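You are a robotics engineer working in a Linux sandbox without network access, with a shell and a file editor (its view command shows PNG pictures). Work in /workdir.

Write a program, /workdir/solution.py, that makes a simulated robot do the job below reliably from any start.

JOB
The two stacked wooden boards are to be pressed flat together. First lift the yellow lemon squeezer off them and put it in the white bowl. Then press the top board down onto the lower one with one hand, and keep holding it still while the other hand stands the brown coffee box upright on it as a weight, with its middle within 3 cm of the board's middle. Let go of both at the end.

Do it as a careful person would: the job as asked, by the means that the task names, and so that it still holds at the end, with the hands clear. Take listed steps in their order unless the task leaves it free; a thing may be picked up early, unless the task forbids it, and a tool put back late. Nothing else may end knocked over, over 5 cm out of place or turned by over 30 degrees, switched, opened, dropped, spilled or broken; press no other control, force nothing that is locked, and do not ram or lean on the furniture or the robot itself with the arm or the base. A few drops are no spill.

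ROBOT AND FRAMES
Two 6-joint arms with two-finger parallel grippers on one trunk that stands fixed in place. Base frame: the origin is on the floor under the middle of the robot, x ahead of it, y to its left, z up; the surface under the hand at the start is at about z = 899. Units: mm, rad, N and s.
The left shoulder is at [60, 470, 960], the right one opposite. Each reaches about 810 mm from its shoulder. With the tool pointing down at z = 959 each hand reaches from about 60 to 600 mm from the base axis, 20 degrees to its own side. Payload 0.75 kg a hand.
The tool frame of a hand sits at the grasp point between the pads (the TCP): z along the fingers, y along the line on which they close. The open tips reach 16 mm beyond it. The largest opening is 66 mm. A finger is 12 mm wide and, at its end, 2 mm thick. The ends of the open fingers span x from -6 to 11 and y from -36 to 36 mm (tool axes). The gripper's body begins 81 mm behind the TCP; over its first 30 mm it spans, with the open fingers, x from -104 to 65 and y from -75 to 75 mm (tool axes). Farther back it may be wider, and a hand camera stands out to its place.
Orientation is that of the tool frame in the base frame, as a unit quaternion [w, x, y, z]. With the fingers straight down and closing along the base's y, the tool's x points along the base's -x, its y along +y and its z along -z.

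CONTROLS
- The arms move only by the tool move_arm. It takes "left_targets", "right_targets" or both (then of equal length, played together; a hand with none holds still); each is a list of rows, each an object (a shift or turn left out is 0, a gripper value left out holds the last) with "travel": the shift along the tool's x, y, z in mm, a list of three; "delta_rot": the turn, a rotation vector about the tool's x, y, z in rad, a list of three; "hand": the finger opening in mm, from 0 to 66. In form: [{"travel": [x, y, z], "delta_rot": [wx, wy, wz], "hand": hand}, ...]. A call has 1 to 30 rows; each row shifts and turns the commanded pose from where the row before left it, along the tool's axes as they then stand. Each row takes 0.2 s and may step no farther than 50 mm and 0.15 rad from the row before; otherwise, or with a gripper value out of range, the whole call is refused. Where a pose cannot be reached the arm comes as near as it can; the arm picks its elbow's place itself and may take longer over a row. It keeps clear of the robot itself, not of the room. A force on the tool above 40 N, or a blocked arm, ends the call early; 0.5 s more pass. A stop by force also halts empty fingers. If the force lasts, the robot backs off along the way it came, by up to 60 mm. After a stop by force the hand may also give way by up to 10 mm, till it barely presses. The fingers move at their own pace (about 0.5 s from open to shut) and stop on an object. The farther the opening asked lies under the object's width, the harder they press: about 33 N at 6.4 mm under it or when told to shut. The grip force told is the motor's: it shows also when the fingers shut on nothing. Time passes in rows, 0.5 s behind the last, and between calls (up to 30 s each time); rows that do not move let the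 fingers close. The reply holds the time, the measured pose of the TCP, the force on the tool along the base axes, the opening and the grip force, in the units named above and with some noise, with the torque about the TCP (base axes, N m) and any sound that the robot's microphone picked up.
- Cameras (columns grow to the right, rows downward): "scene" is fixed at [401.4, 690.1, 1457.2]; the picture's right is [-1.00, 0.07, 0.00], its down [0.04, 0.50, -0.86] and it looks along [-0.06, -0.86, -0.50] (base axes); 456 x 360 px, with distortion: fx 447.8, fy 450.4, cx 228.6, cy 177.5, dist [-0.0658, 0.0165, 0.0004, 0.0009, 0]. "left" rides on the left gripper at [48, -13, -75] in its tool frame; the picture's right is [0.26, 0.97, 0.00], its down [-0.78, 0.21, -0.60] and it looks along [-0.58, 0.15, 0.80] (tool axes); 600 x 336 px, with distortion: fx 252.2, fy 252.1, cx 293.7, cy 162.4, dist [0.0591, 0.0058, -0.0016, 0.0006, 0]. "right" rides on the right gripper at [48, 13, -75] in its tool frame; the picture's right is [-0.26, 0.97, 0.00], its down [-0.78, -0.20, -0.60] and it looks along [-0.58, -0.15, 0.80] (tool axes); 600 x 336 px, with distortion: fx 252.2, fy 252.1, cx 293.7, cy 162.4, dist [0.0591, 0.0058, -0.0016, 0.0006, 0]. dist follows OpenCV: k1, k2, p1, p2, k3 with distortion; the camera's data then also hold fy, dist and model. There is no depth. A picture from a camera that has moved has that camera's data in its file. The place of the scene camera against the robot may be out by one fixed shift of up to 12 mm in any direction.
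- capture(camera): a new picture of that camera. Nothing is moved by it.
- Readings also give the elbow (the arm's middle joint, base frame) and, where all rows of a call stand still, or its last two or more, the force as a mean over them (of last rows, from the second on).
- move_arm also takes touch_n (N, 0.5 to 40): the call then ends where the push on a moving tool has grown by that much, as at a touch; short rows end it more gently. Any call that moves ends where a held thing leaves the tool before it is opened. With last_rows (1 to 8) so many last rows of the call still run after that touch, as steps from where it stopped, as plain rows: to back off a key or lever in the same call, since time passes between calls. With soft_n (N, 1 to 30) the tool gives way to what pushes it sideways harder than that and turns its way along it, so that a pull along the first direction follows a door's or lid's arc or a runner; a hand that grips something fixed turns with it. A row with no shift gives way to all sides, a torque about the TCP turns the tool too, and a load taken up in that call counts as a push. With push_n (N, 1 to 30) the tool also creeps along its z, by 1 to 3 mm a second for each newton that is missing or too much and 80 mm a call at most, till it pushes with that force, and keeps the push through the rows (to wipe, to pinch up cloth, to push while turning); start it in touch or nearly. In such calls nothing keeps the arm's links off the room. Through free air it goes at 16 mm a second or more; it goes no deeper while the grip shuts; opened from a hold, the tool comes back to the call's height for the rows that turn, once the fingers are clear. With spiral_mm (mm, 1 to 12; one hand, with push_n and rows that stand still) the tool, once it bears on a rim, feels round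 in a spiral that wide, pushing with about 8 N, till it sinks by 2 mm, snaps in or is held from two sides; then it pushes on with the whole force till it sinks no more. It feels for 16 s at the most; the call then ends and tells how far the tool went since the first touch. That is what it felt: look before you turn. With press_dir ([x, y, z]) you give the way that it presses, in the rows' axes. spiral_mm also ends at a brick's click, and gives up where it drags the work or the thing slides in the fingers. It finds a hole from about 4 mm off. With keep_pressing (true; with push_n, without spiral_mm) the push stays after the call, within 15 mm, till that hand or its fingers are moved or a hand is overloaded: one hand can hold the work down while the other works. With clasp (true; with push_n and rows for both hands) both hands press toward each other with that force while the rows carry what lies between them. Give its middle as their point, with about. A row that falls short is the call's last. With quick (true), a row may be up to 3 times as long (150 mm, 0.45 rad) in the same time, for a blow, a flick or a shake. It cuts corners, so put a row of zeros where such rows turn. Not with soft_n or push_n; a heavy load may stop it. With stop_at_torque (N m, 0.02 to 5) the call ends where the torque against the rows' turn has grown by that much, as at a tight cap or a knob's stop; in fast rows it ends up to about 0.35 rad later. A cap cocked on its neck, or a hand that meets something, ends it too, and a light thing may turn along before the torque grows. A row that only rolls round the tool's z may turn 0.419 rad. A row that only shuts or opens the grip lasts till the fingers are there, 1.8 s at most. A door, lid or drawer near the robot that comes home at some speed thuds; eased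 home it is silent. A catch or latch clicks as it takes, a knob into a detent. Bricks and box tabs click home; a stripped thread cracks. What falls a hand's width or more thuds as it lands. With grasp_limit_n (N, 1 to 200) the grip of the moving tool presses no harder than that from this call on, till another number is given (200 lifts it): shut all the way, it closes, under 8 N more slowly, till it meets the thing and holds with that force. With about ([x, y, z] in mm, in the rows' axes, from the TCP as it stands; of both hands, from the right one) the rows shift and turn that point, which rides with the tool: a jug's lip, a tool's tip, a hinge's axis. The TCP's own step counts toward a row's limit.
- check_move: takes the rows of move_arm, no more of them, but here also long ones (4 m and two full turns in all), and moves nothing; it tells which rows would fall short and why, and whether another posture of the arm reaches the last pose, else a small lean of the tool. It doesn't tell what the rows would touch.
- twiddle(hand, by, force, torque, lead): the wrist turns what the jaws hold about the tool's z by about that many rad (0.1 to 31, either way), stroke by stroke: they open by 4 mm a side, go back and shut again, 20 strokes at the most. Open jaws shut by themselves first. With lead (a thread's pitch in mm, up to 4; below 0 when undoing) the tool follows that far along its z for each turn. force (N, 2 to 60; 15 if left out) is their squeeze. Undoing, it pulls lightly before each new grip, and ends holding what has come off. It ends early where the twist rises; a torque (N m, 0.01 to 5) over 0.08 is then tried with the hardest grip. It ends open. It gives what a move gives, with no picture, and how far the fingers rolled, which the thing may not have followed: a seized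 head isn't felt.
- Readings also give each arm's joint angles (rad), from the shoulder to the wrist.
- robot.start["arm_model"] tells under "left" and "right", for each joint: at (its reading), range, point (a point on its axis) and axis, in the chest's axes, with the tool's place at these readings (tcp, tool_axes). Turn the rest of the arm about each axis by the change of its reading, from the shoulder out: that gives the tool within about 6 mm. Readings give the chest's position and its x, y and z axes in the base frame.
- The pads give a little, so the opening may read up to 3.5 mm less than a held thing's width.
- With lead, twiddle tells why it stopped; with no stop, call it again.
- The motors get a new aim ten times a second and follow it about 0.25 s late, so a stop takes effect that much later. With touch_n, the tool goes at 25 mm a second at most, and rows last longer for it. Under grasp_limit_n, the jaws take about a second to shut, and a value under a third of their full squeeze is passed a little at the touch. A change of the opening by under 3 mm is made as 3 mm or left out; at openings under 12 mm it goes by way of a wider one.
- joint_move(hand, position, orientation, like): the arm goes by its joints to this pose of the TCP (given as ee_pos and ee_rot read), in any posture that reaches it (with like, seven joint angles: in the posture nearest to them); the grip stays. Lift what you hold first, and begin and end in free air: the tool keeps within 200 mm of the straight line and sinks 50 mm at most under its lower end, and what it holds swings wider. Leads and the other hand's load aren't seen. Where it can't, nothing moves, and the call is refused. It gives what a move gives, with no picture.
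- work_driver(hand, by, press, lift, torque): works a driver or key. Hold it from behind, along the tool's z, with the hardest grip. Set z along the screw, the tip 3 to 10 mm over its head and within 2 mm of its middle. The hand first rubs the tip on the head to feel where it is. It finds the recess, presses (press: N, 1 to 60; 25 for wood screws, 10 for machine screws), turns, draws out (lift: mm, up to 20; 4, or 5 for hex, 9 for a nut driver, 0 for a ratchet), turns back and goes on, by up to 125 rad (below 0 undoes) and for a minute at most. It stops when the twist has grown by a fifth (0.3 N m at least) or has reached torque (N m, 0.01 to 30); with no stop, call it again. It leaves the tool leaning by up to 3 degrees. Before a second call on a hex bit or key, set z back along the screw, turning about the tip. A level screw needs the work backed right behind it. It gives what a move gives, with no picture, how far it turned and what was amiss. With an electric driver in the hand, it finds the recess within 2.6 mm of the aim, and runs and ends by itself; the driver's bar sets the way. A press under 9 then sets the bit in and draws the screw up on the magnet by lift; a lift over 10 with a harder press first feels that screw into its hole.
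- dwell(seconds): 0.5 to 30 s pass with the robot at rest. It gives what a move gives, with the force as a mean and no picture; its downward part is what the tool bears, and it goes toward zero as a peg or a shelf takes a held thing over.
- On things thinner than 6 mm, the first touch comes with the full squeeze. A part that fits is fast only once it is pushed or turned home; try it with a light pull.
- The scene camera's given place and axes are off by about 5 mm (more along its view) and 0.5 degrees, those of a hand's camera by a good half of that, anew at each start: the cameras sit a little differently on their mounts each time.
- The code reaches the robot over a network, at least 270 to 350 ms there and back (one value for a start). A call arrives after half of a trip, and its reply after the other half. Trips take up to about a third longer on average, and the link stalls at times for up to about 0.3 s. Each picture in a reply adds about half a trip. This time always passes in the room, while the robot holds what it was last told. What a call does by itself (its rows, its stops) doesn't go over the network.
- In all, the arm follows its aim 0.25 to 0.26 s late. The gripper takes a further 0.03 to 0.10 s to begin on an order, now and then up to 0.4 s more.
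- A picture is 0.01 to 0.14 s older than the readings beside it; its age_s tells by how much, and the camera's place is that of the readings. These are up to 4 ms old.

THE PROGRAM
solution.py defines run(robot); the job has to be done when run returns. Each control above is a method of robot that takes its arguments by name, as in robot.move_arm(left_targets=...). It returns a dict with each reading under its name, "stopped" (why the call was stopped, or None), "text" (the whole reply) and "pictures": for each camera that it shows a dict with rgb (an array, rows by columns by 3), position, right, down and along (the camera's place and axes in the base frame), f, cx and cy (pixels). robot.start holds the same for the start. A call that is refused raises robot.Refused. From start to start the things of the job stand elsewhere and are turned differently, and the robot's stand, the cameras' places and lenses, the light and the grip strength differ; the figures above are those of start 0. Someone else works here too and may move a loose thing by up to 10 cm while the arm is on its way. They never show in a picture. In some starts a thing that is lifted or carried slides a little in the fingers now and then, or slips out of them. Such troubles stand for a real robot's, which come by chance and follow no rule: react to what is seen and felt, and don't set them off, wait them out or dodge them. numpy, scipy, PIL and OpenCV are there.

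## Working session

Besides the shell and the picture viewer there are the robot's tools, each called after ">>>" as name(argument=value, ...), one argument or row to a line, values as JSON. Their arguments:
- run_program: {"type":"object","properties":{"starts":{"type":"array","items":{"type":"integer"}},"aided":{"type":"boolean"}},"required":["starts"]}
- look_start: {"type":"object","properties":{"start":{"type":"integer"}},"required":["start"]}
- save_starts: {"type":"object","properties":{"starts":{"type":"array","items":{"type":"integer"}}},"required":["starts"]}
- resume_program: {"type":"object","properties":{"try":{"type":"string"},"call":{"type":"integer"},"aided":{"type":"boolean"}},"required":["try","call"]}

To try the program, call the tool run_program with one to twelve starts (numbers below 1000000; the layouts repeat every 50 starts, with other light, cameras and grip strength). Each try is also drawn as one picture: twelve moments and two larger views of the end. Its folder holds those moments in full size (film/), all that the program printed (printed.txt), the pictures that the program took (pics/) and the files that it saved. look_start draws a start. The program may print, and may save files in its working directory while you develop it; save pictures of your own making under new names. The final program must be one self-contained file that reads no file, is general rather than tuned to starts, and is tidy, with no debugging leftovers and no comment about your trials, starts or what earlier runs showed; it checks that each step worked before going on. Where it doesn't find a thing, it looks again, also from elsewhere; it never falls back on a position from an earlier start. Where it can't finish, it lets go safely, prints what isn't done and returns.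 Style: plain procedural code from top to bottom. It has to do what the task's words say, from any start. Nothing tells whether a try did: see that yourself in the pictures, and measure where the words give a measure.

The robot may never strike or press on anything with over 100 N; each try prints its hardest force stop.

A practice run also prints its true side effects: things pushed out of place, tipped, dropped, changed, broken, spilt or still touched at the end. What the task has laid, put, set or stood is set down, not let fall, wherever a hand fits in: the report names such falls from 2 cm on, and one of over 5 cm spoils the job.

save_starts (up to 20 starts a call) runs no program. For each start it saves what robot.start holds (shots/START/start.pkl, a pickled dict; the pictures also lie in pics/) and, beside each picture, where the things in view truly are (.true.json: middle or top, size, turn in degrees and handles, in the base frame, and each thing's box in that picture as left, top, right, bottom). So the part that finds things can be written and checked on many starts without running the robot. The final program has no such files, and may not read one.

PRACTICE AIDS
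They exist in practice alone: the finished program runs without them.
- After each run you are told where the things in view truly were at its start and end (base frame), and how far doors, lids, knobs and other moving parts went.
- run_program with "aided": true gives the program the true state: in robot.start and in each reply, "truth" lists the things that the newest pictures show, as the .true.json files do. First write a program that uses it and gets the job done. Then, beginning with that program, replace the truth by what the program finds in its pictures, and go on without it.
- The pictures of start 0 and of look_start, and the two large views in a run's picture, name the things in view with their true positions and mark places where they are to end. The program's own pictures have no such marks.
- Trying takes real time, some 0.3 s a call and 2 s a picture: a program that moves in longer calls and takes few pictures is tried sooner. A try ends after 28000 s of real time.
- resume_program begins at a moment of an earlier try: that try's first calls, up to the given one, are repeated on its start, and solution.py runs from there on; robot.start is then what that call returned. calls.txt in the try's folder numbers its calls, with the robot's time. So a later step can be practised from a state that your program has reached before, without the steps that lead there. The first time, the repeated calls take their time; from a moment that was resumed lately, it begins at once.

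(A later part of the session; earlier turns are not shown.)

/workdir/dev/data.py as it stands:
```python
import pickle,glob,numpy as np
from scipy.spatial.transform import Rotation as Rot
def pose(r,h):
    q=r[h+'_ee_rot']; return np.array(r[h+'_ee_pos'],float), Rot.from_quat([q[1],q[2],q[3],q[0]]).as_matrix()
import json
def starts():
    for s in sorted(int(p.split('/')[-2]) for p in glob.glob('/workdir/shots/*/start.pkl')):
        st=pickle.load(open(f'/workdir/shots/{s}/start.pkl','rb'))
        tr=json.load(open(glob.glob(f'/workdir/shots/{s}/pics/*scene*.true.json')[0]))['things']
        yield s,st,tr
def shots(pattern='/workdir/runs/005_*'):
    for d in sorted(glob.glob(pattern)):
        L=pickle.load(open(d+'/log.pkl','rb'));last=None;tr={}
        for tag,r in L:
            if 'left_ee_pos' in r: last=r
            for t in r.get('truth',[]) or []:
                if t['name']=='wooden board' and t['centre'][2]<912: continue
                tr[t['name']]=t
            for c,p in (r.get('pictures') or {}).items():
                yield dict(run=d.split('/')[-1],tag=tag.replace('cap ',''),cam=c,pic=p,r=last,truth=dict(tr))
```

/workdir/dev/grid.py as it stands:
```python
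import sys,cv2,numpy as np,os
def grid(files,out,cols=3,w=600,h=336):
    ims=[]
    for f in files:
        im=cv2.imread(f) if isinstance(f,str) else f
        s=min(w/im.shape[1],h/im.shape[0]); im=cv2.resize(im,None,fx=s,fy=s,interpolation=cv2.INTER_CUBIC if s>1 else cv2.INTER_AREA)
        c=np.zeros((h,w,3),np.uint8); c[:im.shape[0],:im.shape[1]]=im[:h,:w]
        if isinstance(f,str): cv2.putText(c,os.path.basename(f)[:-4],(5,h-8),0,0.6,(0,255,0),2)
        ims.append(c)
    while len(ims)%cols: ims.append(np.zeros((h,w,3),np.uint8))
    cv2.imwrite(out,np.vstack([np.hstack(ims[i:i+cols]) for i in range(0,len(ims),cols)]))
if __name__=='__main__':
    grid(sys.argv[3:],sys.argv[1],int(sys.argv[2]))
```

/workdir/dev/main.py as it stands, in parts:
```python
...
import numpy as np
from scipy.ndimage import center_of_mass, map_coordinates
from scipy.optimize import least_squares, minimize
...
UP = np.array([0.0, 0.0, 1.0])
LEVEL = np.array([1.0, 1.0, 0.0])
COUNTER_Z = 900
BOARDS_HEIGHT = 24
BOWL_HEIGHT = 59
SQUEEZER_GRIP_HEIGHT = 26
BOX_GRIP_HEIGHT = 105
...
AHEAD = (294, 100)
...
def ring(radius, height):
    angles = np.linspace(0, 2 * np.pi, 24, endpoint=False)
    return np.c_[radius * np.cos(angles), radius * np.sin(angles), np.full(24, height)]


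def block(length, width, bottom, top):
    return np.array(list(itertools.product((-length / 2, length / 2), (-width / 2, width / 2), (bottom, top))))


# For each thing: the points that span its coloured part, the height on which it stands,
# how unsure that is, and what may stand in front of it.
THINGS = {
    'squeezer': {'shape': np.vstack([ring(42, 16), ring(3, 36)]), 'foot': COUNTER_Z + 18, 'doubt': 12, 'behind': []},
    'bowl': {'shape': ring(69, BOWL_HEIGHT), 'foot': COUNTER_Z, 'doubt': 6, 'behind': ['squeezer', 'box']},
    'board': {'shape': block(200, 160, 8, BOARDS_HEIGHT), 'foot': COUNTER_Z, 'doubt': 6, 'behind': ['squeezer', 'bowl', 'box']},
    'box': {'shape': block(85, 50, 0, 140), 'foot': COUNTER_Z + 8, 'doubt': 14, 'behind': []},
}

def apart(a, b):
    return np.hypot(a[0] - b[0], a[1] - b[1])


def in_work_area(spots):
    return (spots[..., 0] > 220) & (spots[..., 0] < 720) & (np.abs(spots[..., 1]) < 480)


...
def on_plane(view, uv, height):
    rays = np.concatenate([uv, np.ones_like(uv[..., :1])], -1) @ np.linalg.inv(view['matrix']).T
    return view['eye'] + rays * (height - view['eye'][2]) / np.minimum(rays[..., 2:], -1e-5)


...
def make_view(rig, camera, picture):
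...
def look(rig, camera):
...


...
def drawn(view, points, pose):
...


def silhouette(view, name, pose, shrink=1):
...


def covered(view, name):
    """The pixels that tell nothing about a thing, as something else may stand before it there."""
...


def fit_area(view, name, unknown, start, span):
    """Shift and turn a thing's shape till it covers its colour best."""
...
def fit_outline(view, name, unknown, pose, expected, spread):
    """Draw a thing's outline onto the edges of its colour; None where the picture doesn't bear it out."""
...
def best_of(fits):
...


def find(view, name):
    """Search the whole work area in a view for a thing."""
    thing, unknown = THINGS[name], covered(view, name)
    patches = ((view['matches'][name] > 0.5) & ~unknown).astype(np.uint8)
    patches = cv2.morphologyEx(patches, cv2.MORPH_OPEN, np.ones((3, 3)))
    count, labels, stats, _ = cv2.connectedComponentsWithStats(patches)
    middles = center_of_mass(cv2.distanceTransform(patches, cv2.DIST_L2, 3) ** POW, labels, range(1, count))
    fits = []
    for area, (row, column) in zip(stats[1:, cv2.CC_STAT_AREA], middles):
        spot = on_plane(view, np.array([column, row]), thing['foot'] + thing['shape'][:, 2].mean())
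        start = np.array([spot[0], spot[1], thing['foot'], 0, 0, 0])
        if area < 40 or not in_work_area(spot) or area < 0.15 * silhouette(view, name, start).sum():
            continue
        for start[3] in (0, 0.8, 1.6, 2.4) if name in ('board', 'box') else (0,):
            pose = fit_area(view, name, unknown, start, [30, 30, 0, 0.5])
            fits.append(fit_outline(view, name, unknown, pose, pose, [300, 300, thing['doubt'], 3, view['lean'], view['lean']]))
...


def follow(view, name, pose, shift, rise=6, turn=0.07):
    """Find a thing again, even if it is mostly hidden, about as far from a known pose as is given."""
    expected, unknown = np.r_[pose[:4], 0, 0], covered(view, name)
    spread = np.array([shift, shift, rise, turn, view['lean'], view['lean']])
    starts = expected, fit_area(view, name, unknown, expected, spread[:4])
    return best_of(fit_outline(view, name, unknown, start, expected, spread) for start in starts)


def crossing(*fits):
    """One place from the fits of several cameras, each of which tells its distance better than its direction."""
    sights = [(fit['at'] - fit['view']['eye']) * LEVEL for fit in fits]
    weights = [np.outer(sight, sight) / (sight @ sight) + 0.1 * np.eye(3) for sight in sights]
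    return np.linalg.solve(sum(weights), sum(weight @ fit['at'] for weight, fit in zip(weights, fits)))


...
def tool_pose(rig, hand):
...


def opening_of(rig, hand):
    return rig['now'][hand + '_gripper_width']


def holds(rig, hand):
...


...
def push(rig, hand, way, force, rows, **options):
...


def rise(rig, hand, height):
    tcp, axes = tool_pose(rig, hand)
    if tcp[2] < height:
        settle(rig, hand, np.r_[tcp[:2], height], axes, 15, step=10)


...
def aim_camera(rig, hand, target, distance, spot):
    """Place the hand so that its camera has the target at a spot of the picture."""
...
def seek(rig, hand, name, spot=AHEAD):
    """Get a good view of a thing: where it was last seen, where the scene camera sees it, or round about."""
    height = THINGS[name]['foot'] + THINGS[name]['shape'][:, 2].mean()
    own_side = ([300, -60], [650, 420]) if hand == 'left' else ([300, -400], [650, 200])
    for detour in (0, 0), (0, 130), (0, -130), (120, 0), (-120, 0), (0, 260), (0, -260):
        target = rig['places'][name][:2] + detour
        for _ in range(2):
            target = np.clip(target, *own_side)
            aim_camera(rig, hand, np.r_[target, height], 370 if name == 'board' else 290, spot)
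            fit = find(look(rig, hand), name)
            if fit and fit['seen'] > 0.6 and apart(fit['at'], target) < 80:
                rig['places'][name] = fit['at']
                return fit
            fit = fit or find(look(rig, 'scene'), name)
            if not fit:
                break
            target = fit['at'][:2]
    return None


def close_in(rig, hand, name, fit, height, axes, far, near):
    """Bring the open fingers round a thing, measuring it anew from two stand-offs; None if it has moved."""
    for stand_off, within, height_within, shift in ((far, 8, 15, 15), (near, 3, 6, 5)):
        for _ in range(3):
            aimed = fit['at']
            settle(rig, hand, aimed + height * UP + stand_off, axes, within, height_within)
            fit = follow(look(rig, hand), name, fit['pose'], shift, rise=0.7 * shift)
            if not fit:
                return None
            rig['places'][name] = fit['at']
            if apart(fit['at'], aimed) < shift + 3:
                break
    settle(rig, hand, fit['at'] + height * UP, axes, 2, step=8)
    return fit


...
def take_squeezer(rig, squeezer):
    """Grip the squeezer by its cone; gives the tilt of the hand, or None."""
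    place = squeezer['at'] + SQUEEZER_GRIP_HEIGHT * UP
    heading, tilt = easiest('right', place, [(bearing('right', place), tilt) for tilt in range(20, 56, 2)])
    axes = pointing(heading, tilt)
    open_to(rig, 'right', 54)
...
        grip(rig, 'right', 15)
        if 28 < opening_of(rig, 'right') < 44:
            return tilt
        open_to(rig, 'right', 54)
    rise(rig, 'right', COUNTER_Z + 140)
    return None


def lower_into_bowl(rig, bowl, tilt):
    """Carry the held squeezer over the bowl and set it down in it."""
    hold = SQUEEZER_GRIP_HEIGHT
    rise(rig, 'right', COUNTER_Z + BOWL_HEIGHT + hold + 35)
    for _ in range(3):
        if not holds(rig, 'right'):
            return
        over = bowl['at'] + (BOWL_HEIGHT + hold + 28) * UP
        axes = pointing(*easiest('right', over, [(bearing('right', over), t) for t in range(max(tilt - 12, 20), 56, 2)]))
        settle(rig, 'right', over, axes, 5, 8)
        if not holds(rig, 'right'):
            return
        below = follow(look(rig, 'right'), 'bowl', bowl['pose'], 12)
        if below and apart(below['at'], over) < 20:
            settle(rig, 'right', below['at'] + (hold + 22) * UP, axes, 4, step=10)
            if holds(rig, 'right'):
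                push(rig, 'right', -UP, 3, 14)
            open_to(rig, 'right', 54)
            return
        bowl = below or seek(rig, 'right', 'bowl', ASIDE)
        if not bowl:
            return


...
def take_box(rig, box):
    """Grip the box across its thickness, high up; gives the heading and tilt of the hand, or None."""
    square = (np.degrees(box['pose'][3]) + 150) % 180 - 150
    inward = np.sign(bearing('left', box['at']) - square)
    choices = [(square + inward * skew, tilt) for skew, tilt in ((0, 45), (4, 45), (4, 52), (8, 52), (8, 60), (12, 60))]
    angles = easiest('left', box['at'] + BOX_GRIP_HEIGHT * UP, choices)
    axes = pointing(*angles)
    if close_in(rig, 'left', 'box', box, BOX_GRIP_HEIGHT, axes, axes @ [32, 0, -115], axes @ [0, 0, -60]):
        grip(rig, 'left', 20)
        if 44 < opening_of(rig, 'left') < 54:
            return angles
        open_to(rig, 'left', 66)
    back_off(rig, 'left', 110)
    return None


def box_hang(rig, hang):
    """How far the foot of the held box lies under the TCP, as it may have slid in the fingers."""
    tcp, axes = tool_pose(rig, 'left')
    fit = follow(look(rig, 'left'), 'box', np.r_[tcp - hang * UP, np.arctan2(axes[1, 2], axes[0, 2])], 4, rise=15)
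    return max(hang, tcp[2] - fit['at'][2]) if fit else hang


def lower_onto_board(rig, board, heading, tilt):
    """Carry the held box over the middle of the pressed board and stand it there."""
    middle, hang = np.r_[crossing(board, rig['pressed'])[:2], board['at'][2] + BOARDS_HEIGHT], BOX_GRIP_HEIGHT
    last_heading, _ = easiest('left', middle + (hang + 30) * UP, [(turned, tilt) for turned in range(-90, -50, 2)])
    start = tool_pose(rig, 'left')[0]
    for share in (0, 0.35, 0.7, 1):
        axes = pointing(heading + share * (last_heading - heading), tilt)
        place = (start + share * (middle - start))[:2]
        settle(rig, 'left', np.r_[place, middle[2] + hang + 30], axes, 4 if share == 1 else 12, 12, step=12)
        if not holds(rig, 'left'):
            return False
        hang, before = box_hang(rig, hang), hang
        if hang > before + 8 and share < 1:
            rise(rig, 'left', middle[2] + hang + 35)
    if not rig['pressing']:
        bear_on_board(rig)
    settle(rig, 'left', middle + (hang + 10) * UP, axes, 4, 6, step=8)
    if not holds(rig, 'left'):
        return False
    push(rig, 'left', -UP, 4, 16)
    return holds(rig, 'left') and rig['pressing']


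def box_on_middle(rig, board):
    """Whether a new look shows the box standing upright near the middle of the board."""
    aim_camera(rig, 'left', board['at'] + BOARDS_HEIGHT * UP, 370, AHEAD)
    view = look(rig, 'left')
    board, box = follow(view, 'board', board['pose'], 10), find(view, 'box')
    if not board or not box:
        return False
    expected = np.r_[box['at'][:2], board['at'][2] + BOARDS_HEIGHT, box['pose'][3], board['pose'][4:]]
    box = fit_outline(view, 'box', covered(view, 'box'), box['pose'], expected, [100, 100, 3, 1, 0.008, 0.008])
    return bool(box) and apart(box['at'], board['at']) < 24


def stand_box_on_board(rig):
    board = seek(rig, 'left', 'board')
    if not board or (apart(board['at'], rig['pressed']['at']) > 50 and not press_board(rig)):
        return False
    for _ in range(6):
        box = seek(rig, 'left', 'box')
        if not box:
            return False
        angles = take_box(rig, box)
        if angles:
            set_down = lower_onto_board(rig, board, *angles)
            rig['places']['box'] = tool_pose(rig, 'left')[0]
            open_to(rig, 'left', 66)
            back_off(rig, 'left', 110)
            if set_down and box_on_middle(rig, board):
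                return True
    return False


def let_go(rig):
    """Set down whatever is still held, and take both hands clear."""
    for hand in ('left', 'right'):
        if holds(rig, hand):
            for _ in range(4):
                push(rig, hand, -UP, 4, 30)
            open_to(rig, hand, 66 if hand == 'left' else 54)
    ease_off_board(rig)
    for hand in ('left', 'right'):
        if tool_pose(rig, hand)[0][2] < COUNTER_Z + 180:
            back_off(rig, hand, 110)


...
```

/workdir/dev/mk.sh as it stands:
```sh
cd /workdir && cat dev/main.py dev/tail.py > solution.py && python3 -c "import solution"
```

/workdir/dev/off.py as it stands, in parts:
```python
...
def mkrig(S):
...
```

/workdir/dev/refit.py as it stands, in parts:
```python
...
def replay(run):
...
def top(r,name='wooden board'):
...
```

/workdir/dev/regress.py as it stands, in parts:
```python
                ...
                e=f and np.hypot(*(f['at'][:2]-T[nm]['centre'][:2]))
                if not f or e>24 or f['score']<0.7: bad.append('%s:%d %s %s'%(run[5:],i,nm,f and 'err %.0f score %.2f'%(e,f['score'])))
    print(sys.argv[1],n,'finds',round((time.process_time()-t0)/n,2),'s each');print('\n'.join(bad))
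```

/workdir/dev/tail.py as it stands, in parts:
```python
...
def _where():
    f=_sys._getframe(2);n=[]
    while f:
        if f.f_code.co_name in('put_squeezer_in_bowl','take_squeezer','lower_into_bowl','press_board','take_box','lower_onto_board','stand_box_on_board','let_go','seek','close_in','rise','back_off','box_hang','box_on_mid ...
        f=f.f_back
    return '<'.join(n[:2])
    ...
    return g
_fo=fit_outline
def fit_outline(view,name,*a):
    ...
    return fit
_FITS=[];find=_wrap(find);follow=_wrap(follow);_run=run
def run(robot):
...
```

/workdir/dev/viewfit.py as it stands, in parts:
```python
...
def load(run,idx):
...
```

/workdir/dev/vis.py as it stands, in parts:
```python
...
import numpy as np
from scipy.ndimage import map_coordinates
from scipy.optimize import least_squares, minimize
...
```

```bash
cd /workdir && cat > /tmp/dbg.py <<'EOF'
import sys,numpy as np,cv2
sys.path.insert(0,'dev')
import main as M
from viewfit import load
from grid import grid
ims=[]
for run,idx in (('010_start13',60),('010_start18',63),('010_start18',86),('007_start7',63)):
    rig,c,p,r,view=load('runs/'+run,idx)
    t=[t for t in r['truth'] if 'box' in t['name']][0];print(t['centre'],t['yaw'])
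    fa,fo=M.fit_area,M.fit_outline
    m=(np.dstack([view['matches']['box']]*3)*255).astype(np.uint8);m[M.covered(view,'box')]=(120,0,0)
    def draw(pose,col): cv2.polylines(m,[cv2.convexHull(M.drawn(view,M.THINGS['box']['shape'],pose).round().astype(np.int32))],True,col,1)
    def fa2(view,name,unk,start,span):
        q=fa(view,name,unk,start,span);print('  area',start[:4].round(1),'->',q[:4].round(1),end=' ');draw(q,(0,0,255));return q
    def fo2(*a):
        f=fo(*a);print(f and (f['pose'].round(2),round(f['score'],2)));return f
    M.fit_area,M.fit_outline=fa2,fo2
    M.find(view,'box')
    print('follow');f=M.follow(view,'box',np.r_[t['centre'][:2],924,np.radians(t['yaw'])],10)
    if f: draw(f['pose'],(0,255,0))
    M.fit_area,M.fit_outline=fa,fo
    ims.append(m[30:260,150:450])
grid(ims,'/tmp/v.png',2,600,460)
EOF
python3 /tmp/dbg.py
```

```text
[440.0, -55.0, 994.0] 103.0
  area [450.2 -79.5 908.    0. ] -> [ 4.49e+02 -7.81e+01  9.08e+02  6.00e-01] None
  area [ 4.502e+02 -7.950e+01  9.080e+02  8.000e-01] -> [448.  -92.6 908.    1.7] (array([ 4.4858e+02, -8.4980e+01,  9.1434e+02,  1.5800e+00,  0.0000e+00,
       -2.0000e-02]), np.float64(0.66))
  area [450.2 -79.5 908.    1.6] -> [442.6 -67.5 908.    1.7] (array([ 4.2015e+02, -3.7140e+01,  9.3159e+02,  1.7900e+00, -1.0000e-02,
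       -5.0000e-02]), np.float64(0.62))
  area [450.2 -79.5 908.    2.4] -> [445.  -56.2 908.    2.3] None
follow
  area [440.  -55.  924.    1.8] -> [434.2 -51.9 921.5   1.8] (array([ 4.3312e+02, -5.6610e+01,  9.2135e+02,  1.7400e+00,  3.0000e-02,
       -1.0000e-02]), np.float64(0.84))
(array([ 4.3323e+02, -5.6700e+01,  9.2139e+02,  1.7400e+00,  3.0000e-02,
       -1.0000e-02]), np.float64(0.85))
[439.0, -51.0, 994.0] 100.0
  area [450.4 -48.8 908.    0. ] -> [ 4.475e+02 -6.200e+01  9.080e+02  4.000e-01] None
  area [ 4.504e+02 -4.880e+01  9.080e+02  8.000e-01] -> [446.5 -55.2 908.    1.8] (array([ 4.2600e+02, -2.6730e+01,  9.2636e+02,  1.8200e+00, -1.0000e-02,
       -6.0000e-02]), np.float64(0.55))
  area [450.4 -48.8 908.    1.6] -> [443.3 -46.7 908.    1.8] (array([ 4.2698e+02, -2.7610e+01,  9.2668e+02,  1.8100e+00, -0.0000e+00,
       -5.0000e-02]), np.float64(0.57))
  area [450.4 -48.8 908.    2.4] -> [450.5 -39.5 908.    2.1] (array([ 4.2638e+02, -2.7450e+01,  9.2652e+02,  1.8200e+00, -0.0000e+00,
       -6.0000e-02]), np.float64(0.55))
  area [ 508.1 -361.9  908.     0. ] -> [ 4.858e+02 -3.839e+02  9.080e+02  3.000e-01] None
  area [ 5.081e+02 -3.619e+02  9.080e+02  8.000e-01] -> [ 486.1 -436.5  908.     1.9] None
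  area [ 508.1 -361.9  908.     1.6] -> [ 479.7 -417.6  908.     1.8] None
  area [ 508.1 -361.9  908.     2.4] -> [452.6 -66.2 908.    1.7] (array([ 4.5266e+02, -7.4200e+01,  9.0925e+02,  1.6100e+00,  1.0000e-02,
       -3.0000e-02]), np.float64(0.56))
follow
  area [439.  -51.  924.    1.7] -> [440.4 -42.3 913.2   1.8] (array([ 4.3318e+02, -3.7410e+01,  9.2872e+02,  1.7900e+00,  3.0000e-02,
       -3.0000e-02]), np.float64(0.5))
(array([ 4.3337e+02, -3.7680e+01,  9.2874e+02,  1.7900e+00,  3.0000e-02,
       -3.0000e-02]), np.float64(0.5))
[439.0, -47.0, 994.0] 101.0
  area [454.5 -51.8 908.    0. ] -> [ 4.499e+02 -5.560e+01  9.080e+02  5.000e-01] None
  area [ 4.545e+02 -5.180e+01  9.080e+02  8.000e-01] -> [448.5 -49.9 908.    1.8] None
  area [454.5 -51.8 908.    1.6] -> [440.3 -37.6 908.    1.8] None
  area [454.5 -51.8 908.    2.4] -> [444.  -41.2 908.    1.8] (array([ 4.2539e+02, -2.4050e+01,  9.2737e+02,  1.8000e+00, -0.0000e+00,
       -6.0000e-02]), np.float64(0.48))
  area [ 588.8 -303.   908.     0. ] -> [444.5 -42.9 908.   -1.3] (array([ 4.2720e+02, -2.5470e+01,  9.2769e+02, -1.3300e+00, -0.0000e+00,
       -5.0000e-02]), np.float64(0.51))
  area [ 5.888e+02 -3.030e+02  9.080e+02  8.000e-01] -> [445.2 -41.7 908.    1.8] (array([ 4.2660e+02, -2.4780e+01,  9.2725e+02,  1.8100e+00, -0.0000e+00,
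       -5.0000e-02]), np.float64(0.51))
  area [ 588.8 -303.   908.     1.6] -> [454.5 -66.3 908.    1.7] (array([ 4.5162e+02, -6.7430e+01,  9.1055e+02,  1.6400e+00,  1.0000e-02,
       -3.0000e-02]), np.float64(0.57))
  area [ 588.8 -303.   908.     2.4] -> [457.  -68.  908.    1.7] (array([ 4.5155e+02, -6.7990e+01,  9.1050e+02,  1.6400e+00,  1.0000e-02,
       -3.0000e-02]), np.float64(0.58))
  area [ 469.9 -376.2  908.     0. ] -> [ 4.779e+02 -4.103e+02  9.080e+02  1.000e-01] None
  area [ 4.699e+02 -3.762e+02  9.080e+02  8.000e-01] -> [ 473.7 -435.7  908.     1.7] None
  area [ 469.9 -376.2  908.     1.6] -> [ 477.8 -412.8  908.     1.8] None
  area [ 469.9 -376.2  908.     2.4] -> [ 475.  -417.8  908.     1.8] None
follow
  area [439.  -47.  924.    1.8] -> [440.9 -38.5 912.    1.8] (array([ 4.3252e+02, -3.3380e+01,  9.2970e+02,  1.8000e+00,  3.0000e-02,
       -3.0000e-02]), np.float64(0.49))
(array([ 4.3235e+02, -3.3150e+01,  9.2981e+02,  1.8000e+00,  3.0000e-02,
       -3.0000e-02]), np.float64(0.48))
[436.0, -54.0, 994.0] 100.0
  area [ 460.  -103.9  908.     0. ] -> [ 4.564e+02 -1.047e+02  9.080e+02  4.000e-01] None
  area [ 4.600e+02 -1.039e+02  9.080e+02  8.000e-01] -> [ 460.2 -112.9  908.     1.7] (array([ 4.4389e+02, -7.4300e+01,  9.2413e+02,  1.7200e+00, -4.0000e-02,
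       -0.0000e+00]), np.float64(0.58))
  area [ 460.  -103.9  908.     1.6] -> [ 456.3 -107.   908.     1.7] (array([ 4.2690e+02, -4.3170e+01,  9.3353e+02,  1.8500e+00, -6.0000e-02,
       -1.0000e-02]), np.float64(0.62))
  area [ 460.  -103.9  908.     2.4] -> [452.3 -81.1 908.    2.3] None
follow
  area [436.  -54.  924.    1.7] -> [434.1 -65.2 930.5   1.8] (array([ 4.3439e+02, -5.4750e+01,  9.2622e+02,  1.8000e+00, -4.0000e-02,
        1.0000e-02]), np.float64(0.59))
(array([ 4.3470e+02, -5.5020e+01,  9.2618e+02,  1.8000e+00, -4.0000e-02,
        1.0000e-02]), np.float64(0.61))
```

View /tmp/v.png

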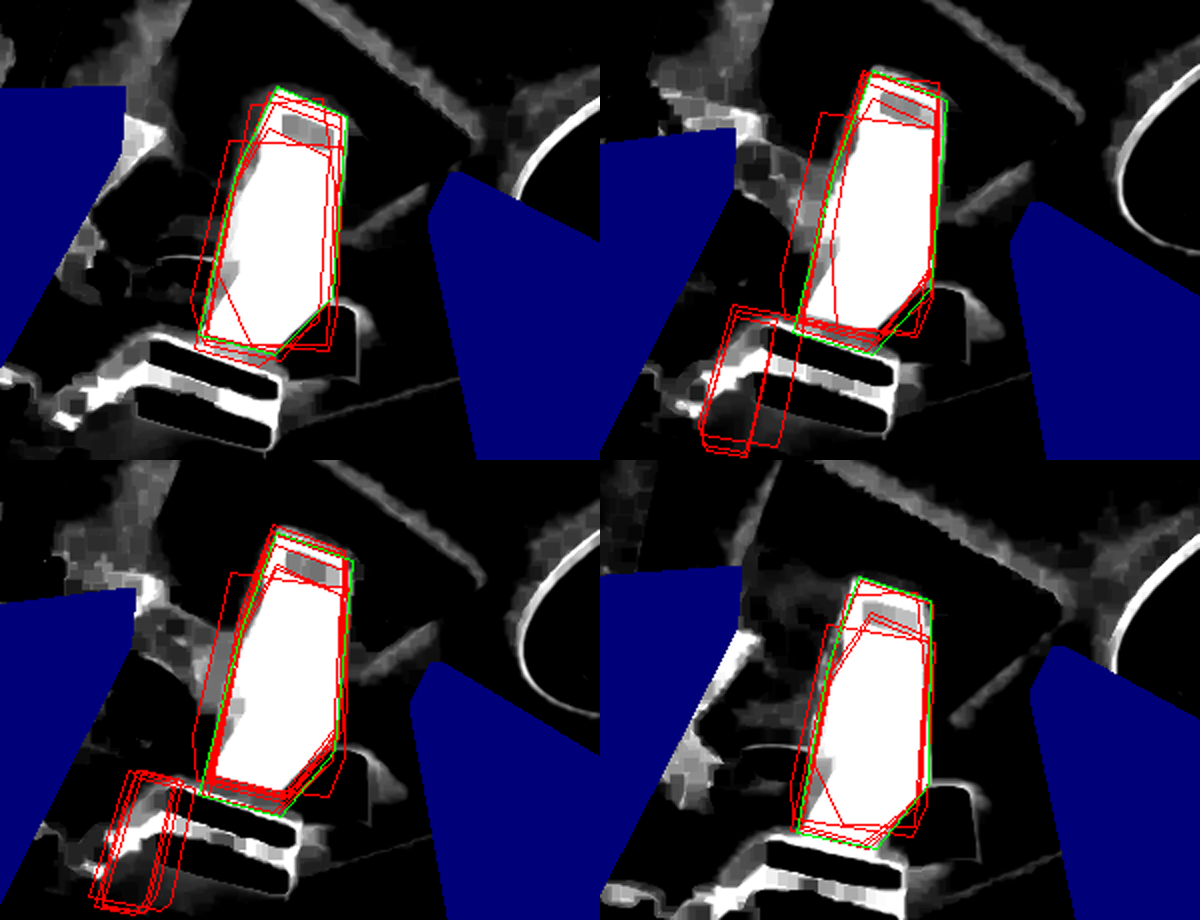

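```bash
cd /workdir && cat > /tmp/chk.py <<'EOF'
import sys,glob,pickle,numpy as np
sys.path.insert(0,'dev')
import main as M
from refit import replay,top
for run in sorted(glob.glob('runs/00[78]*')+glob.glob('runs/010*')):
    F=pickle.load(open(run+'/fits.pkl','rb'));b0=None;s=''
    for i,w,c,rig,p,r in replay(run):
        if c!='left': continue
        if b0 is None: b0=[pose for j,fn,nm,a,k,pose in F if j==i][0]
        bx=top(r,'ground coffee box')
        if 'box_hang' in w: tcp,ax=M.tool_pose(rig,'left');yaw=np.arctan2(ax[1,2],ax[0,2]);continue
        if bx is None or abs(bx[2]-994)>1 or 'close_in' in w: continue
        view=M.make_view(rig,c,p);b=M.follow(view,'board',b0,10)
        if not b: s+=' | noboard';continue
        true=(bx-top(r))[:2];unk=M.covered(view,'box')
        for off in ([0,0],[18,0],[0,-18],[-18,18]):
            e=np.r_[b['at']+[*off,24],yaw,b['pose'][4:]]
            f=M.best_of(M.fit_outline(view,'box',unk,st,e,[30,30,3,.2,.008,.008]) for st in (e,M.fit_area(view,'box',unk,e,[20,20,0,.1])))
            s+=' %s'%(f and '(%3.0f %3.0f %.2f)'%(*((f['at']-b['at'])[:2]-true),f['score']))
        s+='\n'+' '*11
    print(run[5:].ljust(11),s.rstrip())
EOF
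export OMP_NUM_THREADS=1 OPENBLAS_NUM_THREADS=1; python3 /tmp/chk.py
```

```text
007_start10  (  5   5 0.83) (  5   5 0.82) (  5   5 0.83) (  5   6 0.80)
007_start7   (  7  -1 0.65) (  7  -1 0.63) (  7  -1 0.65) (  7  -0 0.66)
008_start0   (  4   1 0.79) (  4   0 0.78) (  4   1 0.80) (  4   1 0.79)
008_start1   (  3   2 0.88) (  3   2 0.89) (  3   2 0.89) (  3   2 0.87)
008_start2   (  5   3 0.92) (  6   3 0.93) (  6   3 0.93) (  5   3 0.91)
            (  6   3 0.93) (  6   3 0.93) (  6   3 0.93) (  6   3 0.92)
008_start3   (  4   3 0.94) (  4   3 0.93) (  4   3 0.94) (  4   3 0.93)
008_start4   (  4  -1 0.92) (  4  -1 0.92) (  4  -1 0.92) (  4  -1 0.90)
            (  2   2 0.97) (  3   2 0.96) (  3   2 0.97) (  2   2 0.96)
            (  1  -1 0.84) (  1  -2 0.83) (  1  -2 0.84) (  1  -1 0.84)
            (  3   1 0.97) (  3   1 0.97) (  3   1 0.97) (  3   1 0.96)
008_start5   (  4  -1 0.90) (  4  -1 0.92) (  4  -1 0.90) (  4  -0 0.90)
008_start8   (  4   1 0.83) (  4   1 0.81) (  4   1 0.83) (  4   1 0.82)
008_start9   (  2   2 0.83) (  2   2 0.84) (  2   2 0.83) (  2   2 0.82)
010_start11  (  2  -0 0.94) (  2  -0 0.94) (  2  -0 0.94) (  2  -0 0.94)
010_start12  (  2   0 0.88) (  2   0 0.88) (  2   0 0.88) (  2   0 0.87)
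010_start13  (  1  -1 0.86) (  1  -1 0.85) (  1  -1 0.86) (  1  -0 0.85)
            ( -0  -0 0.81) ( -0  -1 0.80) ( -0  -1 0.81) ( -1  -0 0.80)
            (  2  -2 0.84) (  2  -2 0.84) (  2  -2 0.84) (  2  -1 0.84)
010_start14  (  3  -0 0.87) (  4  -0 0.87) (  4  -0 0.87) (  3  -0 0.86)
010_start15  (  3  -1 0.95) (  3  -1 0.95) (  3  -1 0.95) (  3  -1 0.95)
010_start16  (  4   1 0.85) (  3   1 0.83) (  4   1 0.84) (  3   1 0.82)
010_start17  (  4   1 0.88) (  4   1 0.89) (  4   1 0.89) (  4   1 0.87)
010_start18  (  3  -4 0.79) (  3  -4 0.77) (  3  -4 0.79) (  3  -3 0.76)
            (  1  -5 0.80) (  1  -5 0.79) (  1  -5 0.79) (  1  -5 0.78)
            (  2  -3 0.78) (  2  -3 0.78) (  2  -3 0.78) (  2  -3 0.77)
010_start19  (  3  -1 0.85) (  3  -1 0.84) (  3  -1 0.85) (  3  -0 0.84)
010_start6   (  3  -3 0.87) (  3  -3 0.87) (  3  -4 0.87) (  2  -3 0.84)
```

```bash
cd /workdir && python3 - <<'EOF'
p='/workdir/dev/main.py'
s=open(p).read()
def rep(a,b):
    global s
    assert s.count(a)==1,(s.count(a),a)
    s=s.replace(a,b)
rep("from scipy.ndimage import center_of_mass, map_coordinates","from scipy.ndimage import map_coordinates")
rep("POW=1\n","")
a=s.index("def find(view, name):");b=s.index("def crossing(")
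s=s[:a]+'''def find(view, name):
    """Search the whole work area in a view for a thing."""
    thing, unknown = THINGS[name], covered(view, name)
    foot = np.mean(thing['feet'])
    spread = [300, 300, 6 + np.ptp(thing['feet']) / 3, 3, view['lean'], view['lean']]
    patches = ((view['matches'][name] > 0.5) & ~unknown).astype(np.uint8)
    _, _, stats, middles = cv2.connectedComponentsWithStats(cv2.morphologyEx(patches, cv2.MORPH_OPEN, np.ones((3, 3))))
    fits = []
    for area, middle in zip(stats[1:, cv2.CC_STAT_AREA], middles[1:]):
        for height, yaw in itertools.product(thing['feet'], thing['yaws']):
            spot = on_plane(view, middle, height + thing['shape'][:, 2].mean())
            start = np.array([spot[0], spot[1], height, yaw, 0, 0])
            if area > 40 and in_work_area(spot) and area > 0.15 * silhouette(view, name, start).sum():
                pose = fit_area(view, name, unknown, start, [30, 30, 0, 0.5])
                fits.append(fit_outline(view, name, unknown, pose, pose, spread))
    return best_of(fit for fit in fits if fit and fit['seen'] > 0.45 and fit['score'] > 0.58)


def fit_near(view, name, expected, spread):
    unknown = covered(view, name)
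    starts = expected, fit_area(view, name, unknown, expected, spread[:4])
    return best_of(fit_outline(view, name, unknown, start, expected, spread) for start in starts)


def follow(view, name, pose, shift, rise=6):
    """Find a thing again, even if it is mostly hidden, about as far from a known pose as is given."""
    return fit_near(view, name, np.r_[pose[:4], 0, 0], [shift, shift, rise, 0.07, view['lean'], view['lean']])


'''+s[b:]
s=s.replace("    foot = np.mean(thing['feet'])\n    spread = [300, 300, 6 + np.ptp(thing['feet']) / 3,","    spread = [300, 300, 8 if len(thing['feet'])>1 else 6,")
a=s.index("# For each thing: the points");b=s.index("def apart(")
s=s[:a]+'''# For each thing: the points that span its coloured part, the heights on which it may stand,
# the turns from which a search starts, and what may stand in front of it.
ON_EITHER = (COUNTER_Z, COUNTER_Z + BOARDS_HEIGHT)
ANY_TURN = (0, 0.8, 1.6, 2.4)
THINGS = {
    'squeezer': {'shape': np.vstack([ring(42, 16), ring(3, 36)]), 'feet': ON_EITHER, 'yaws': [0], 'behind': []},
    'bowl': {'shape': ring(69, BOWL_HEIGHT), 'feet': [COUNTER_Z], 'yaws': [0], 'behind': ['squeezer', 'box']},
    'board': {'shape': block(200, 160, 8, BOARDS_HEIGHT), 'feet': [COUNTER_Z], 'yaws': ANY_TURN, 'behind': ['squeezer', 'bowl', 'box']},
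    'box': {'shape': block(85, 50, 0, 140), 'feet': ON_EITHER, 'yaws': ANY_TURN, 'behind': []},
}


'''+s[b:]
rep("height = THINGS[name]['foot'] + THINGS[name]['shape'][:, 2].mean()","height = np.mean(THINGS[name]['feet']) + THINGS[name]['shape'][:, 2].mean()")
open(p,'w').write(s)
EOF
export OMP_NUM_THREADS=1 OPENBLAS_NUM_THREADS=1; (python3 dev/regress.py 1 'runs/00[78]*' 'runs/010*' > /tmp/r1.txt &  python3 dev/off.py > /tmp/r2.txt; wait); cat /tmp/r1.txt /tmp/r2.txt
```

```text
1 167 finds 0.33 s each
007_start7:36 board err 11 score 0.68
007_start7:38 board err 6 score 0.69
007_start7:63 box err 14 score 0.64
008_start4:67 board err 9 score 0.68
010_start6:75 box err 26 score 0.90
2.220446049250313e-16
0  board srl 23 0.93  squeezer s-- 18 0.99  bowl sr- 8 0.95  box s-l 3 0.79
1  board srl 11 0.96  squeezer s-l 22 0.97  bowl sr- 12 0.94  box s-l 12 0.90
2  board sr- 10 0.80  squeezer s-- 6 0.96  bowl sr- 14 0.89  box --l 6 0.74
3  board s-- 11 0.85  squeezer s-- 6 0.91  bowl sr- 19 0.96  box s-l 10 0.93
4  board srl 6 0.78  squeezer s-- 7 0.99  bowl sr- 17 0.87  box s-l 2 0.95
5  board srl 5 0.87  squeezer s-- 23 1.00  bowl sr- 12 0.94  box --l 9 0.92
6  board s-l 4 0.89  squeezer s-- 31 1.00  bowl sr- 13 0.96  box s-l 12 0.90
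7  board srl 12 0.74  squeezer s-- 13 0.94  bowl sr- 16 0.90  box s-l 6 0.95
8  board s-l 2 0.80  squeezer s-l 17 0.99  bowl -r- 14 0.94  box s-l 21 0.93
9  board s-- 10 0.93  squeezer s-- 14 0.92  bowl sr- 21 0.95  box s-l 11 0.86
10  board srl 6 0.90  squeezer s-l 20 1.00  bowl sr- 12 0.93  box s-l 10 0.91
11  board srl 10 0.91  squeezer s-- 27 0.95  bowl sr- 14 0.95  box s-l 2 0.92
12  board s-- 5 0.88  squeezer s-- 25 0.98  bowl sr- 15 0.96  box s-l 6 0.94
13  board s-l 5 0.91  squeezer s-- 16 0.93  bowl sr- 16 0.96  box --l 9 0.97
14  board srl 13 0.88  squeezer s-- 8 0.94  bowl sr- 17 0.96  box s-l 14 0.90
15  board srl 16 0.84  squeezer s-- 10 0.88  bowl sr- 12 0.93  box s-l 10 0.91
16  board srl 13 0.94  squeezer s-- 24 0.96  bowl sr- 15 0.93  box s-l 10 0.89
17  board sr- 11 0.68  squeezer sr- 25 0.75  bowl sr- 5 0.91  box s-l 6 0.92
18  board srl 15 0.80  squeezer s-- 27 0.91  bowl sr- 13 0.89  box s-l 18 0.88
19  board s-l 15 0.94  squeezer s-- 23 0.99  bowl sr- 24 0.91  box s-l 5 0.91
50  board srl 8 0.88  squeezer s-- 8 0.98  bowl sr- 8 0.90  box s-l 9 0.81
51  board srl 2 0.85  squeezer s-- 3 0.95  bowl sr- 14 0.95  box s-l 12 0.72
52  board srl 3 0.93  squeezer s-- 26 0.96  bowl -r- 16 0.82  box --l 10 0.69
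53  board srl 9 0.71  squeezer s-- 24 0.94  bowl sr- 19 0.93  box s-l 8 0.77
54  board s-l 7 0.81  squeezer s-- 12 0.94  bowl sr- 16 0.97  box s-l 2 0.95
55  board srl 9 0.86  squeezer s-- 36 0.90  bowl sr- 13 0.96  box s-l 11 0.94
56  board srl 5 0.81  squeezer sr- 13 0.94  bowl sr- 9 0.92  box --l 8 0.67
57  board sr- 12 0.86  squeezer s-- 31 0.94  bowl sr- 18 0.93  box --l 5 0.89
58  board srl 4 0.82  squeezer srl 38 0.94  bowl sr- 13 0.94  box s-l 20 0.97
59  board srl 10 0.93  squeezer srl 22 0.97  bowl sr- 21 0.93  box s-l 11 0.82
60  board srl 5 0.80  squeezer s-l 13 0.99  bowl -r- 14 0.96  box s-l 7 0.88
61  board srl 10 0.86  squeezer s-- 5 0.96  bowl sr- 14 0.96  box s-l 8 0.94
62  board s-l 11 0.81  squeezer s-- 10 0.96  bowl sr- 16 0.96  box s-l 3 0.96
63  board srl 23 0.86  squeezer s-- 17 0.98  bowl sr- 15 0.96  box s-l 5 0.97
64  board srl 3 0.88  squeezer s-- 18 0.97  bowl sr- 17 0.97  box s-l 11 0.91
65  board s-l 13 0.80  squeezer sr- 22 0.86  bowl sr- 20 0.93  box s-l 8 0.97
66  board sr- 7 0.88  squeezer s-- 5 0.94  bowl sr- 16 0.93  box s-l 3 0.94
67  board srl 18 0.92  squeezer sr- 27 0.92  bowl sr- 7 0.92  box s-l 9 0.78
68  board srl 18 0.78  squeezer s-- 12 0.95  bowl sr- 13 0.91  box s-l 16 0.95
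69  board srl 6 0.91  squeezer sr- 25 0.98  bowl sr- 22 0.86  box s-l 17 0.87
```

```bash
cd /workdir && python3 - <<'EOF'
p='/workdir/dev/regress.py'
s=open(p).read()
s=s.replace("                if not f or e>24","                if f: sc.setdefault(nm,[]).append([e,abs(f['at'][2]-T[nm]['foot_top_z'][0]+12*(nm=='board'))])\n                if not f or e>24")
s+="    for k,v in sc.items(): print(k,np.mean(v,0).round(1),np.max(v,0).round(1))\n"
open(p,'w').write(s)
EOF
export OMP_NUM_THREADS=1 OPENBLAS_NUM_THREADS=1; python3 dev/regress.py 1 'runs/00[78]*' 'runs/010*' > /tmp/r1.txt & sleep 3; python3 - <<'EOF'
p='/workdir/dev/main.py'
s=open(p).read()
s=s.replace("8 if len(thing['feet'])>1 else 6,","6 + np.ptp(thing['feet']) / 3,")
s=s.replace("fits.append(fit_outline(view, name, unknown, pose, pose, spread))","expected = np.r_[pose[:2], np.mean(thing['feet']), pose[3:]]\n                fits.append(fit_outline(view, name, unknown, pose, expected, spread))")
open(p,'w').write(s)
EOF
python3 dev/regress.py 2 'runs/00[78]*' 'runs/010*' > /tmp/r2.txt; wait; cat /tmp/r1.txt /tmp/r2.txt
```

```text
1 167 finds 0.3 s each
007_start7:36 board err 11 score 0.68
007_start7:38 board err 6 score 0.69
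007_start7:63 box err 14 score 0.64
008_start4:67 board err 9 score 0.68
010_start6:75 box err 26 score 0.90
bowl [9.7 3.7] [16.2  6.7]
squeezer [7.3 3.4] [22.8 21.1]
board [8.4 2.6] [22.1  8.3]
box [7.  5.3] [25.9 18.1]
2 167 finds 0.3 s each
007_start7:36 board err 11 score 0.68
007_start7:38 board err 6 score 0.69
007_start7:63 box err 13 score 0.63
008_start4:67 board err 9 score 0.68
010_start13:60 box err 32 score 0.66
010_start6:75 box err 24 score 0.89
bowl [9.7 3.7] [16.2  6.7]
squeezer [7.3 3.9] [21.6 16.5]
board [8.4 2.6] [22.1  8.3]
box [7.2 5.1] [32.4 14.1]
```

```bash
cd /workdir && grep -h "find squeezer" runs/00[78]*/trace.txt runs/010*/trace.txt | grep -v "^0 " | sed 's/.*err//' | tr '\n' ' '; echo; grep -h "follow squeezer" runs/00[78]*/trace.txt runs/010*/trace.txt | sed 's/.*err//' | tr '\n' ' '; grep -h "take_squeezer:4[13][0-9]<" runs/010*/trace.txt | grep -v "w5[34]" | grep " mv " | sed 's/.*\] w/w/' | tr '\n' ' '
```

```text
 [  0 -12  -8]  [0 7 4]  [ 5 -7 -2]  [ 5 -7 -1]  [ 1 -1 -2]  [-2 -1 -2]  [-2  1  0]  [-4  5 -1]  [-4  6 -1]  [-4  2  1]  [-5  1 -2]  [ 2 -8 -5]  [  7 -15 -12]  [-5  2 -3]  [-3  1  0]  [-5  0 -1]  [-10   1  -2]  [2 2 6]  [1 4 0]  [  9 -19 -14]  [-7  1 -1]  [-12   9   1]  [-4 -3 -2]  [-4 -4 -2] 
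 [ 4 -8 -5]  [ 4 -8 -4]  [-3  8  2]  [-3  8  1]  [ 0  0 -3]  [-1  2 -3]  [ 0  0 -2]  [-1  2 -3]  [-1  0 -4]  [ 0  1 -3]  [-1  0 -3]  [-1  0 -3]  [-2  3 -1]  [-2  3 -2]  [-3  5 -1]  [-2  4 -2]  [-3  5 -1]  [-2  4 -2]  [-3  2  1]  [-3  3  1]  [ 0 -2 -1]  [ 1 -2 -1]  [ 0  0 -6]  [ 0  1 -6]  [  5  -6 -11]  [  5  -5 -10]  [-2  2 -2]  [-2  2 -2]  [-9 -5 -3]  [ 0 -1  0]  [ 0  0 -1]  [-1 -1 -1]  [ 0 -1 -1]  [-1 -3 -2]  [ 0 -3 -2]  [-2  5  3]  [-4  7  2]  [-1  5 -2]  [-2  5 -3]  [  3  -7 -13]  [  5  -7 -12]  [-1 -2 -1]  [-1 -1 -1]  [-5  2  1]  [-5  3  0]  [-4  2  0]  [-2 -2 -2]  [ 0 -2 -2]  [-2 -2 -2]  [ 0 -3 -2] w37.6    w36.5    w36.8    w37.7    w38.0    w37.2    w36.9    w36.8    w36.8    w37.1    w37.1    
```

```bash
cd /workdir && python3 - <<'EOF'
p='/workdir/dev/main.py'
s=open(p).read()
def rep(a,b):
    global s
    assert s.count(a)==1,(s.count(a),a)
    s=s.replace(a,b)
a=s.index("def box_on_middle(");b=s.index("def stand_box_on_board(")
s=s[:a]+'''def box_on_middle(rig, board):
    """Whether a new look shows the box, just let go, standing upright near the middle of the board."""
    yaw = yaw_of(rig, 'left')
    aim_camera(rig, 'left', board['at'] + BOARDS_HEIGHT * UP, 370, AHEAD)
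    board = follow(look(rig, 'left'), 'board', board['pose'], 10)
    if not board:
        return False
    expected = np.r_[board['at'] + BOARDS_HEIGHT * UP, yaw, board['pose'][4:]]
    box = fit_near(board['view'], 'box', expected, [25, 25, 3, 0.2, 0.008, 0.008])
    return bool(box) and apart(box['at'], board['at']) < 23


'''+s[b:]
rep('''    tcp, axes = tool_pose(rig, 'left')
    fit = follow(look(rig, 'left'), 'box', np.r_[tcp - hang * UP, np.arctan2(axes[1, 2], axes[0, 2])], 4, rise=15)
''','''    tcp = tool_pose(rig, 'left')[0]
    fit = follow(look(rig, 'left'), 'box', np.r_[tcp - hang * UP, yaw_of(rig, 'left')], 4, rise=15)
''')
rep('''def opening_of(rig, hand):''','''def yaw_of(rig, hand):
    along = tool_pose(rig, hand)[1][:, 2]
    return np.arctan2(along[1], along[0])


def opening_of(rig, hand):''')
rep('''def rise(rig, hand, height):''','''def set_down(rig, hand):
    """Lower a held thing gently till it sinks no more; whether it is still in the fingers then."""
    for _ in range(8):
        height = tool_pose(rig, hand)[0][2]
        if holds(rig, hand):
            push(rig, hand, -UP, 3, 14)
        if height - tool_pose(rig, hand)[0][2] < 4:
            break
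    return holds(rig, hand)


def rise(rig, hand, height):''')
rep('''            if holds(rig, 'right'):
                push(rig, 'right', -UP, 3, 14)
''','''            set_down(rig, 'right')
''')
rep('''    if not holds(rig, 'left'):
        return False
    push(rig, 'left', -UP, 4, 16)
    return holds(rig, 'left') and rig['pressing']
''','''    return set_down(rig, 'left') and rig['pressing']
''')
rep('''        if holds(rig, hand):
            for _ in range(4):
                push(rig, hand, -UP, 4, 30)
''','''        if set_down(rig, hand):
''')
rep("set_down = lower_onto_board","stood = lower_onto_board")
rep("if set_down and box_on_middle","if stood and box_on_middle")
rep("def close_in(rig, hand, name, fit, height, axes, far, near):","def close_in(rig, hand, name, fit, height, axes, far, near, play):")
rep("axes, 2, step=8)\n    return fit","axes, play, step=8)\n    return fit")
rep("""    if close_in(rig, 'right', 'squeezer', squeezer, SQUEEZER_GRIP_HEIGHT, axes, axes @ [22, 0, -62], 18 * UP - axes @ [-6, 0, 8] * LEVEL):
""","""    far, near = axes @ [22, 0, -62], 18 * UP - axes @ [-6, 0, 8] * LEVEL
    if close_in(rig, 'right', 'squeezer', squeezer, SQUEEZER_GRIP_HEIGHT, axes, far, near, 2):
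""")
rep("""    if close_in(rig, 'left', 'box', box, BOX_GRIP_HEIGHT, axes, axes @ [32, 0, -115], axes @ [0, 0, -60]):
""","""    far, near = axes @ [32, 0, -115], axes @ [0, 0, -60]
    if close_in(rig, 'left', 'box', box, BOX_GRIP_HEIGHT, axes, far, near, 4):
""")
open(p,'w').write(s)
t=open('/workdir/dev/tail.py').read()
a=t.index("_fo=fit_outline");b=t.index("_FITS=[];")
t=t[:a]+"""_fn=fit_near
def fit_near(view,name,*a):
    fit=_fn(view,name,*a)
    if _sys._getframe(1).f_code.co_name=='box_on_middle':
        b=_sys._getframe(1).f_locals['board'];_TXT.append('     CHECK measured %s true %s'%(fit and np.round(fit['at']-b['at'])[:2],np.array(_TR['box']['centre'][:2])-_TR['board']['centre'][:2] if _TR else ''))
    return fit
"""+t[b:]
t=t.replace("'ease_off_board'","'ease_off_board','set_down'")
open('/workdir/dev/tail.py','w').write(t)
EOF
sh dev/mk.sh; python3 - <<'EOF'
import json,glob
for s in range(20):
    T=json.load(open(glob.glob('/workdir/shots/%d/**/*scene.true.json'%s,recursive=True)[0]))
    T=T if isinstance(T,list) else T.get('things',T)
    print(s,[(t['name'][-4:],[int(c) for c in t['centre'][:2]]) for t in T if t['name'] in('cereal bowl','ground coffee box','lemon squeezer')])
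EOF
```

```text
0 [('ezer', [440, 50]), ('bowl', [397, -131]), (' box', [315, 234])]
1 [('ezer', [440, 0]), ('bowl', [476, -184]), (' box', [413, 218])]
2 [('ezer', [440, 50]), ('bowl', [408, -145]), (' box', [322, 330])]
3 [('ezer', [490, 50]), ('bowl', [476, -122]), (' box', [440, 270])]
4 [('ezer', [440, 50]), ('bowl', [442, -150]), (' box', [491, 190])]
5 [('ezer', [490, 50]), ('bowl', [432, -133]), (' box', [499, 272])]
6 [('ezer', [440, 0]), ('bowl', [457, -186]), (' box', [379, 240])]
7 [('ezer', [440, -50]), ('bowl', [451, -242]), (' box', [359, 89])]
8 [('ezer', [490, 50]), ('bowl', [504, -136]), (' box', [563, 201])]
9 [('ezer', [490, 0]), ('bowl', [510, -200]), (' box', [564, 205])]
10 [('ezer', [440, 50]), ('bowl', [463, -132]), (' box', [357, 238])]
11 [('ezer', [440, 0]), ('bowl', [419, -177]), (' box', [500, 213])]
12 [('ezer', [490, 50]), ('bowl', [493, -133]), (' box', [539, 225])]
13 [('ezer', [440, -50]), ('bowl', [479, -245]), (' box', [434, 111])]
14 [('ezer', [440, 50]), ('bowl', [472, -127]), (' box', [481, 255])]
15 [('ezer', [440, 0]), ('bowl', [459, -184]), (' box', [480, 149])]
16 [('ezer', [440, 0]), ('bowl', [502, -183]), (' box', [504, 220])]
17 [('ezer', [440, 0]), ('bowl', [493, -185]), (' box', [381, 182])]
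18 [('ezer', [440, -50]), ('bowl', [372, -222]), (' box', [497, 147])]
19 [('ezer', [440, -50]), ('bowl', [470, -238]), (' box', [321, 122])]
```

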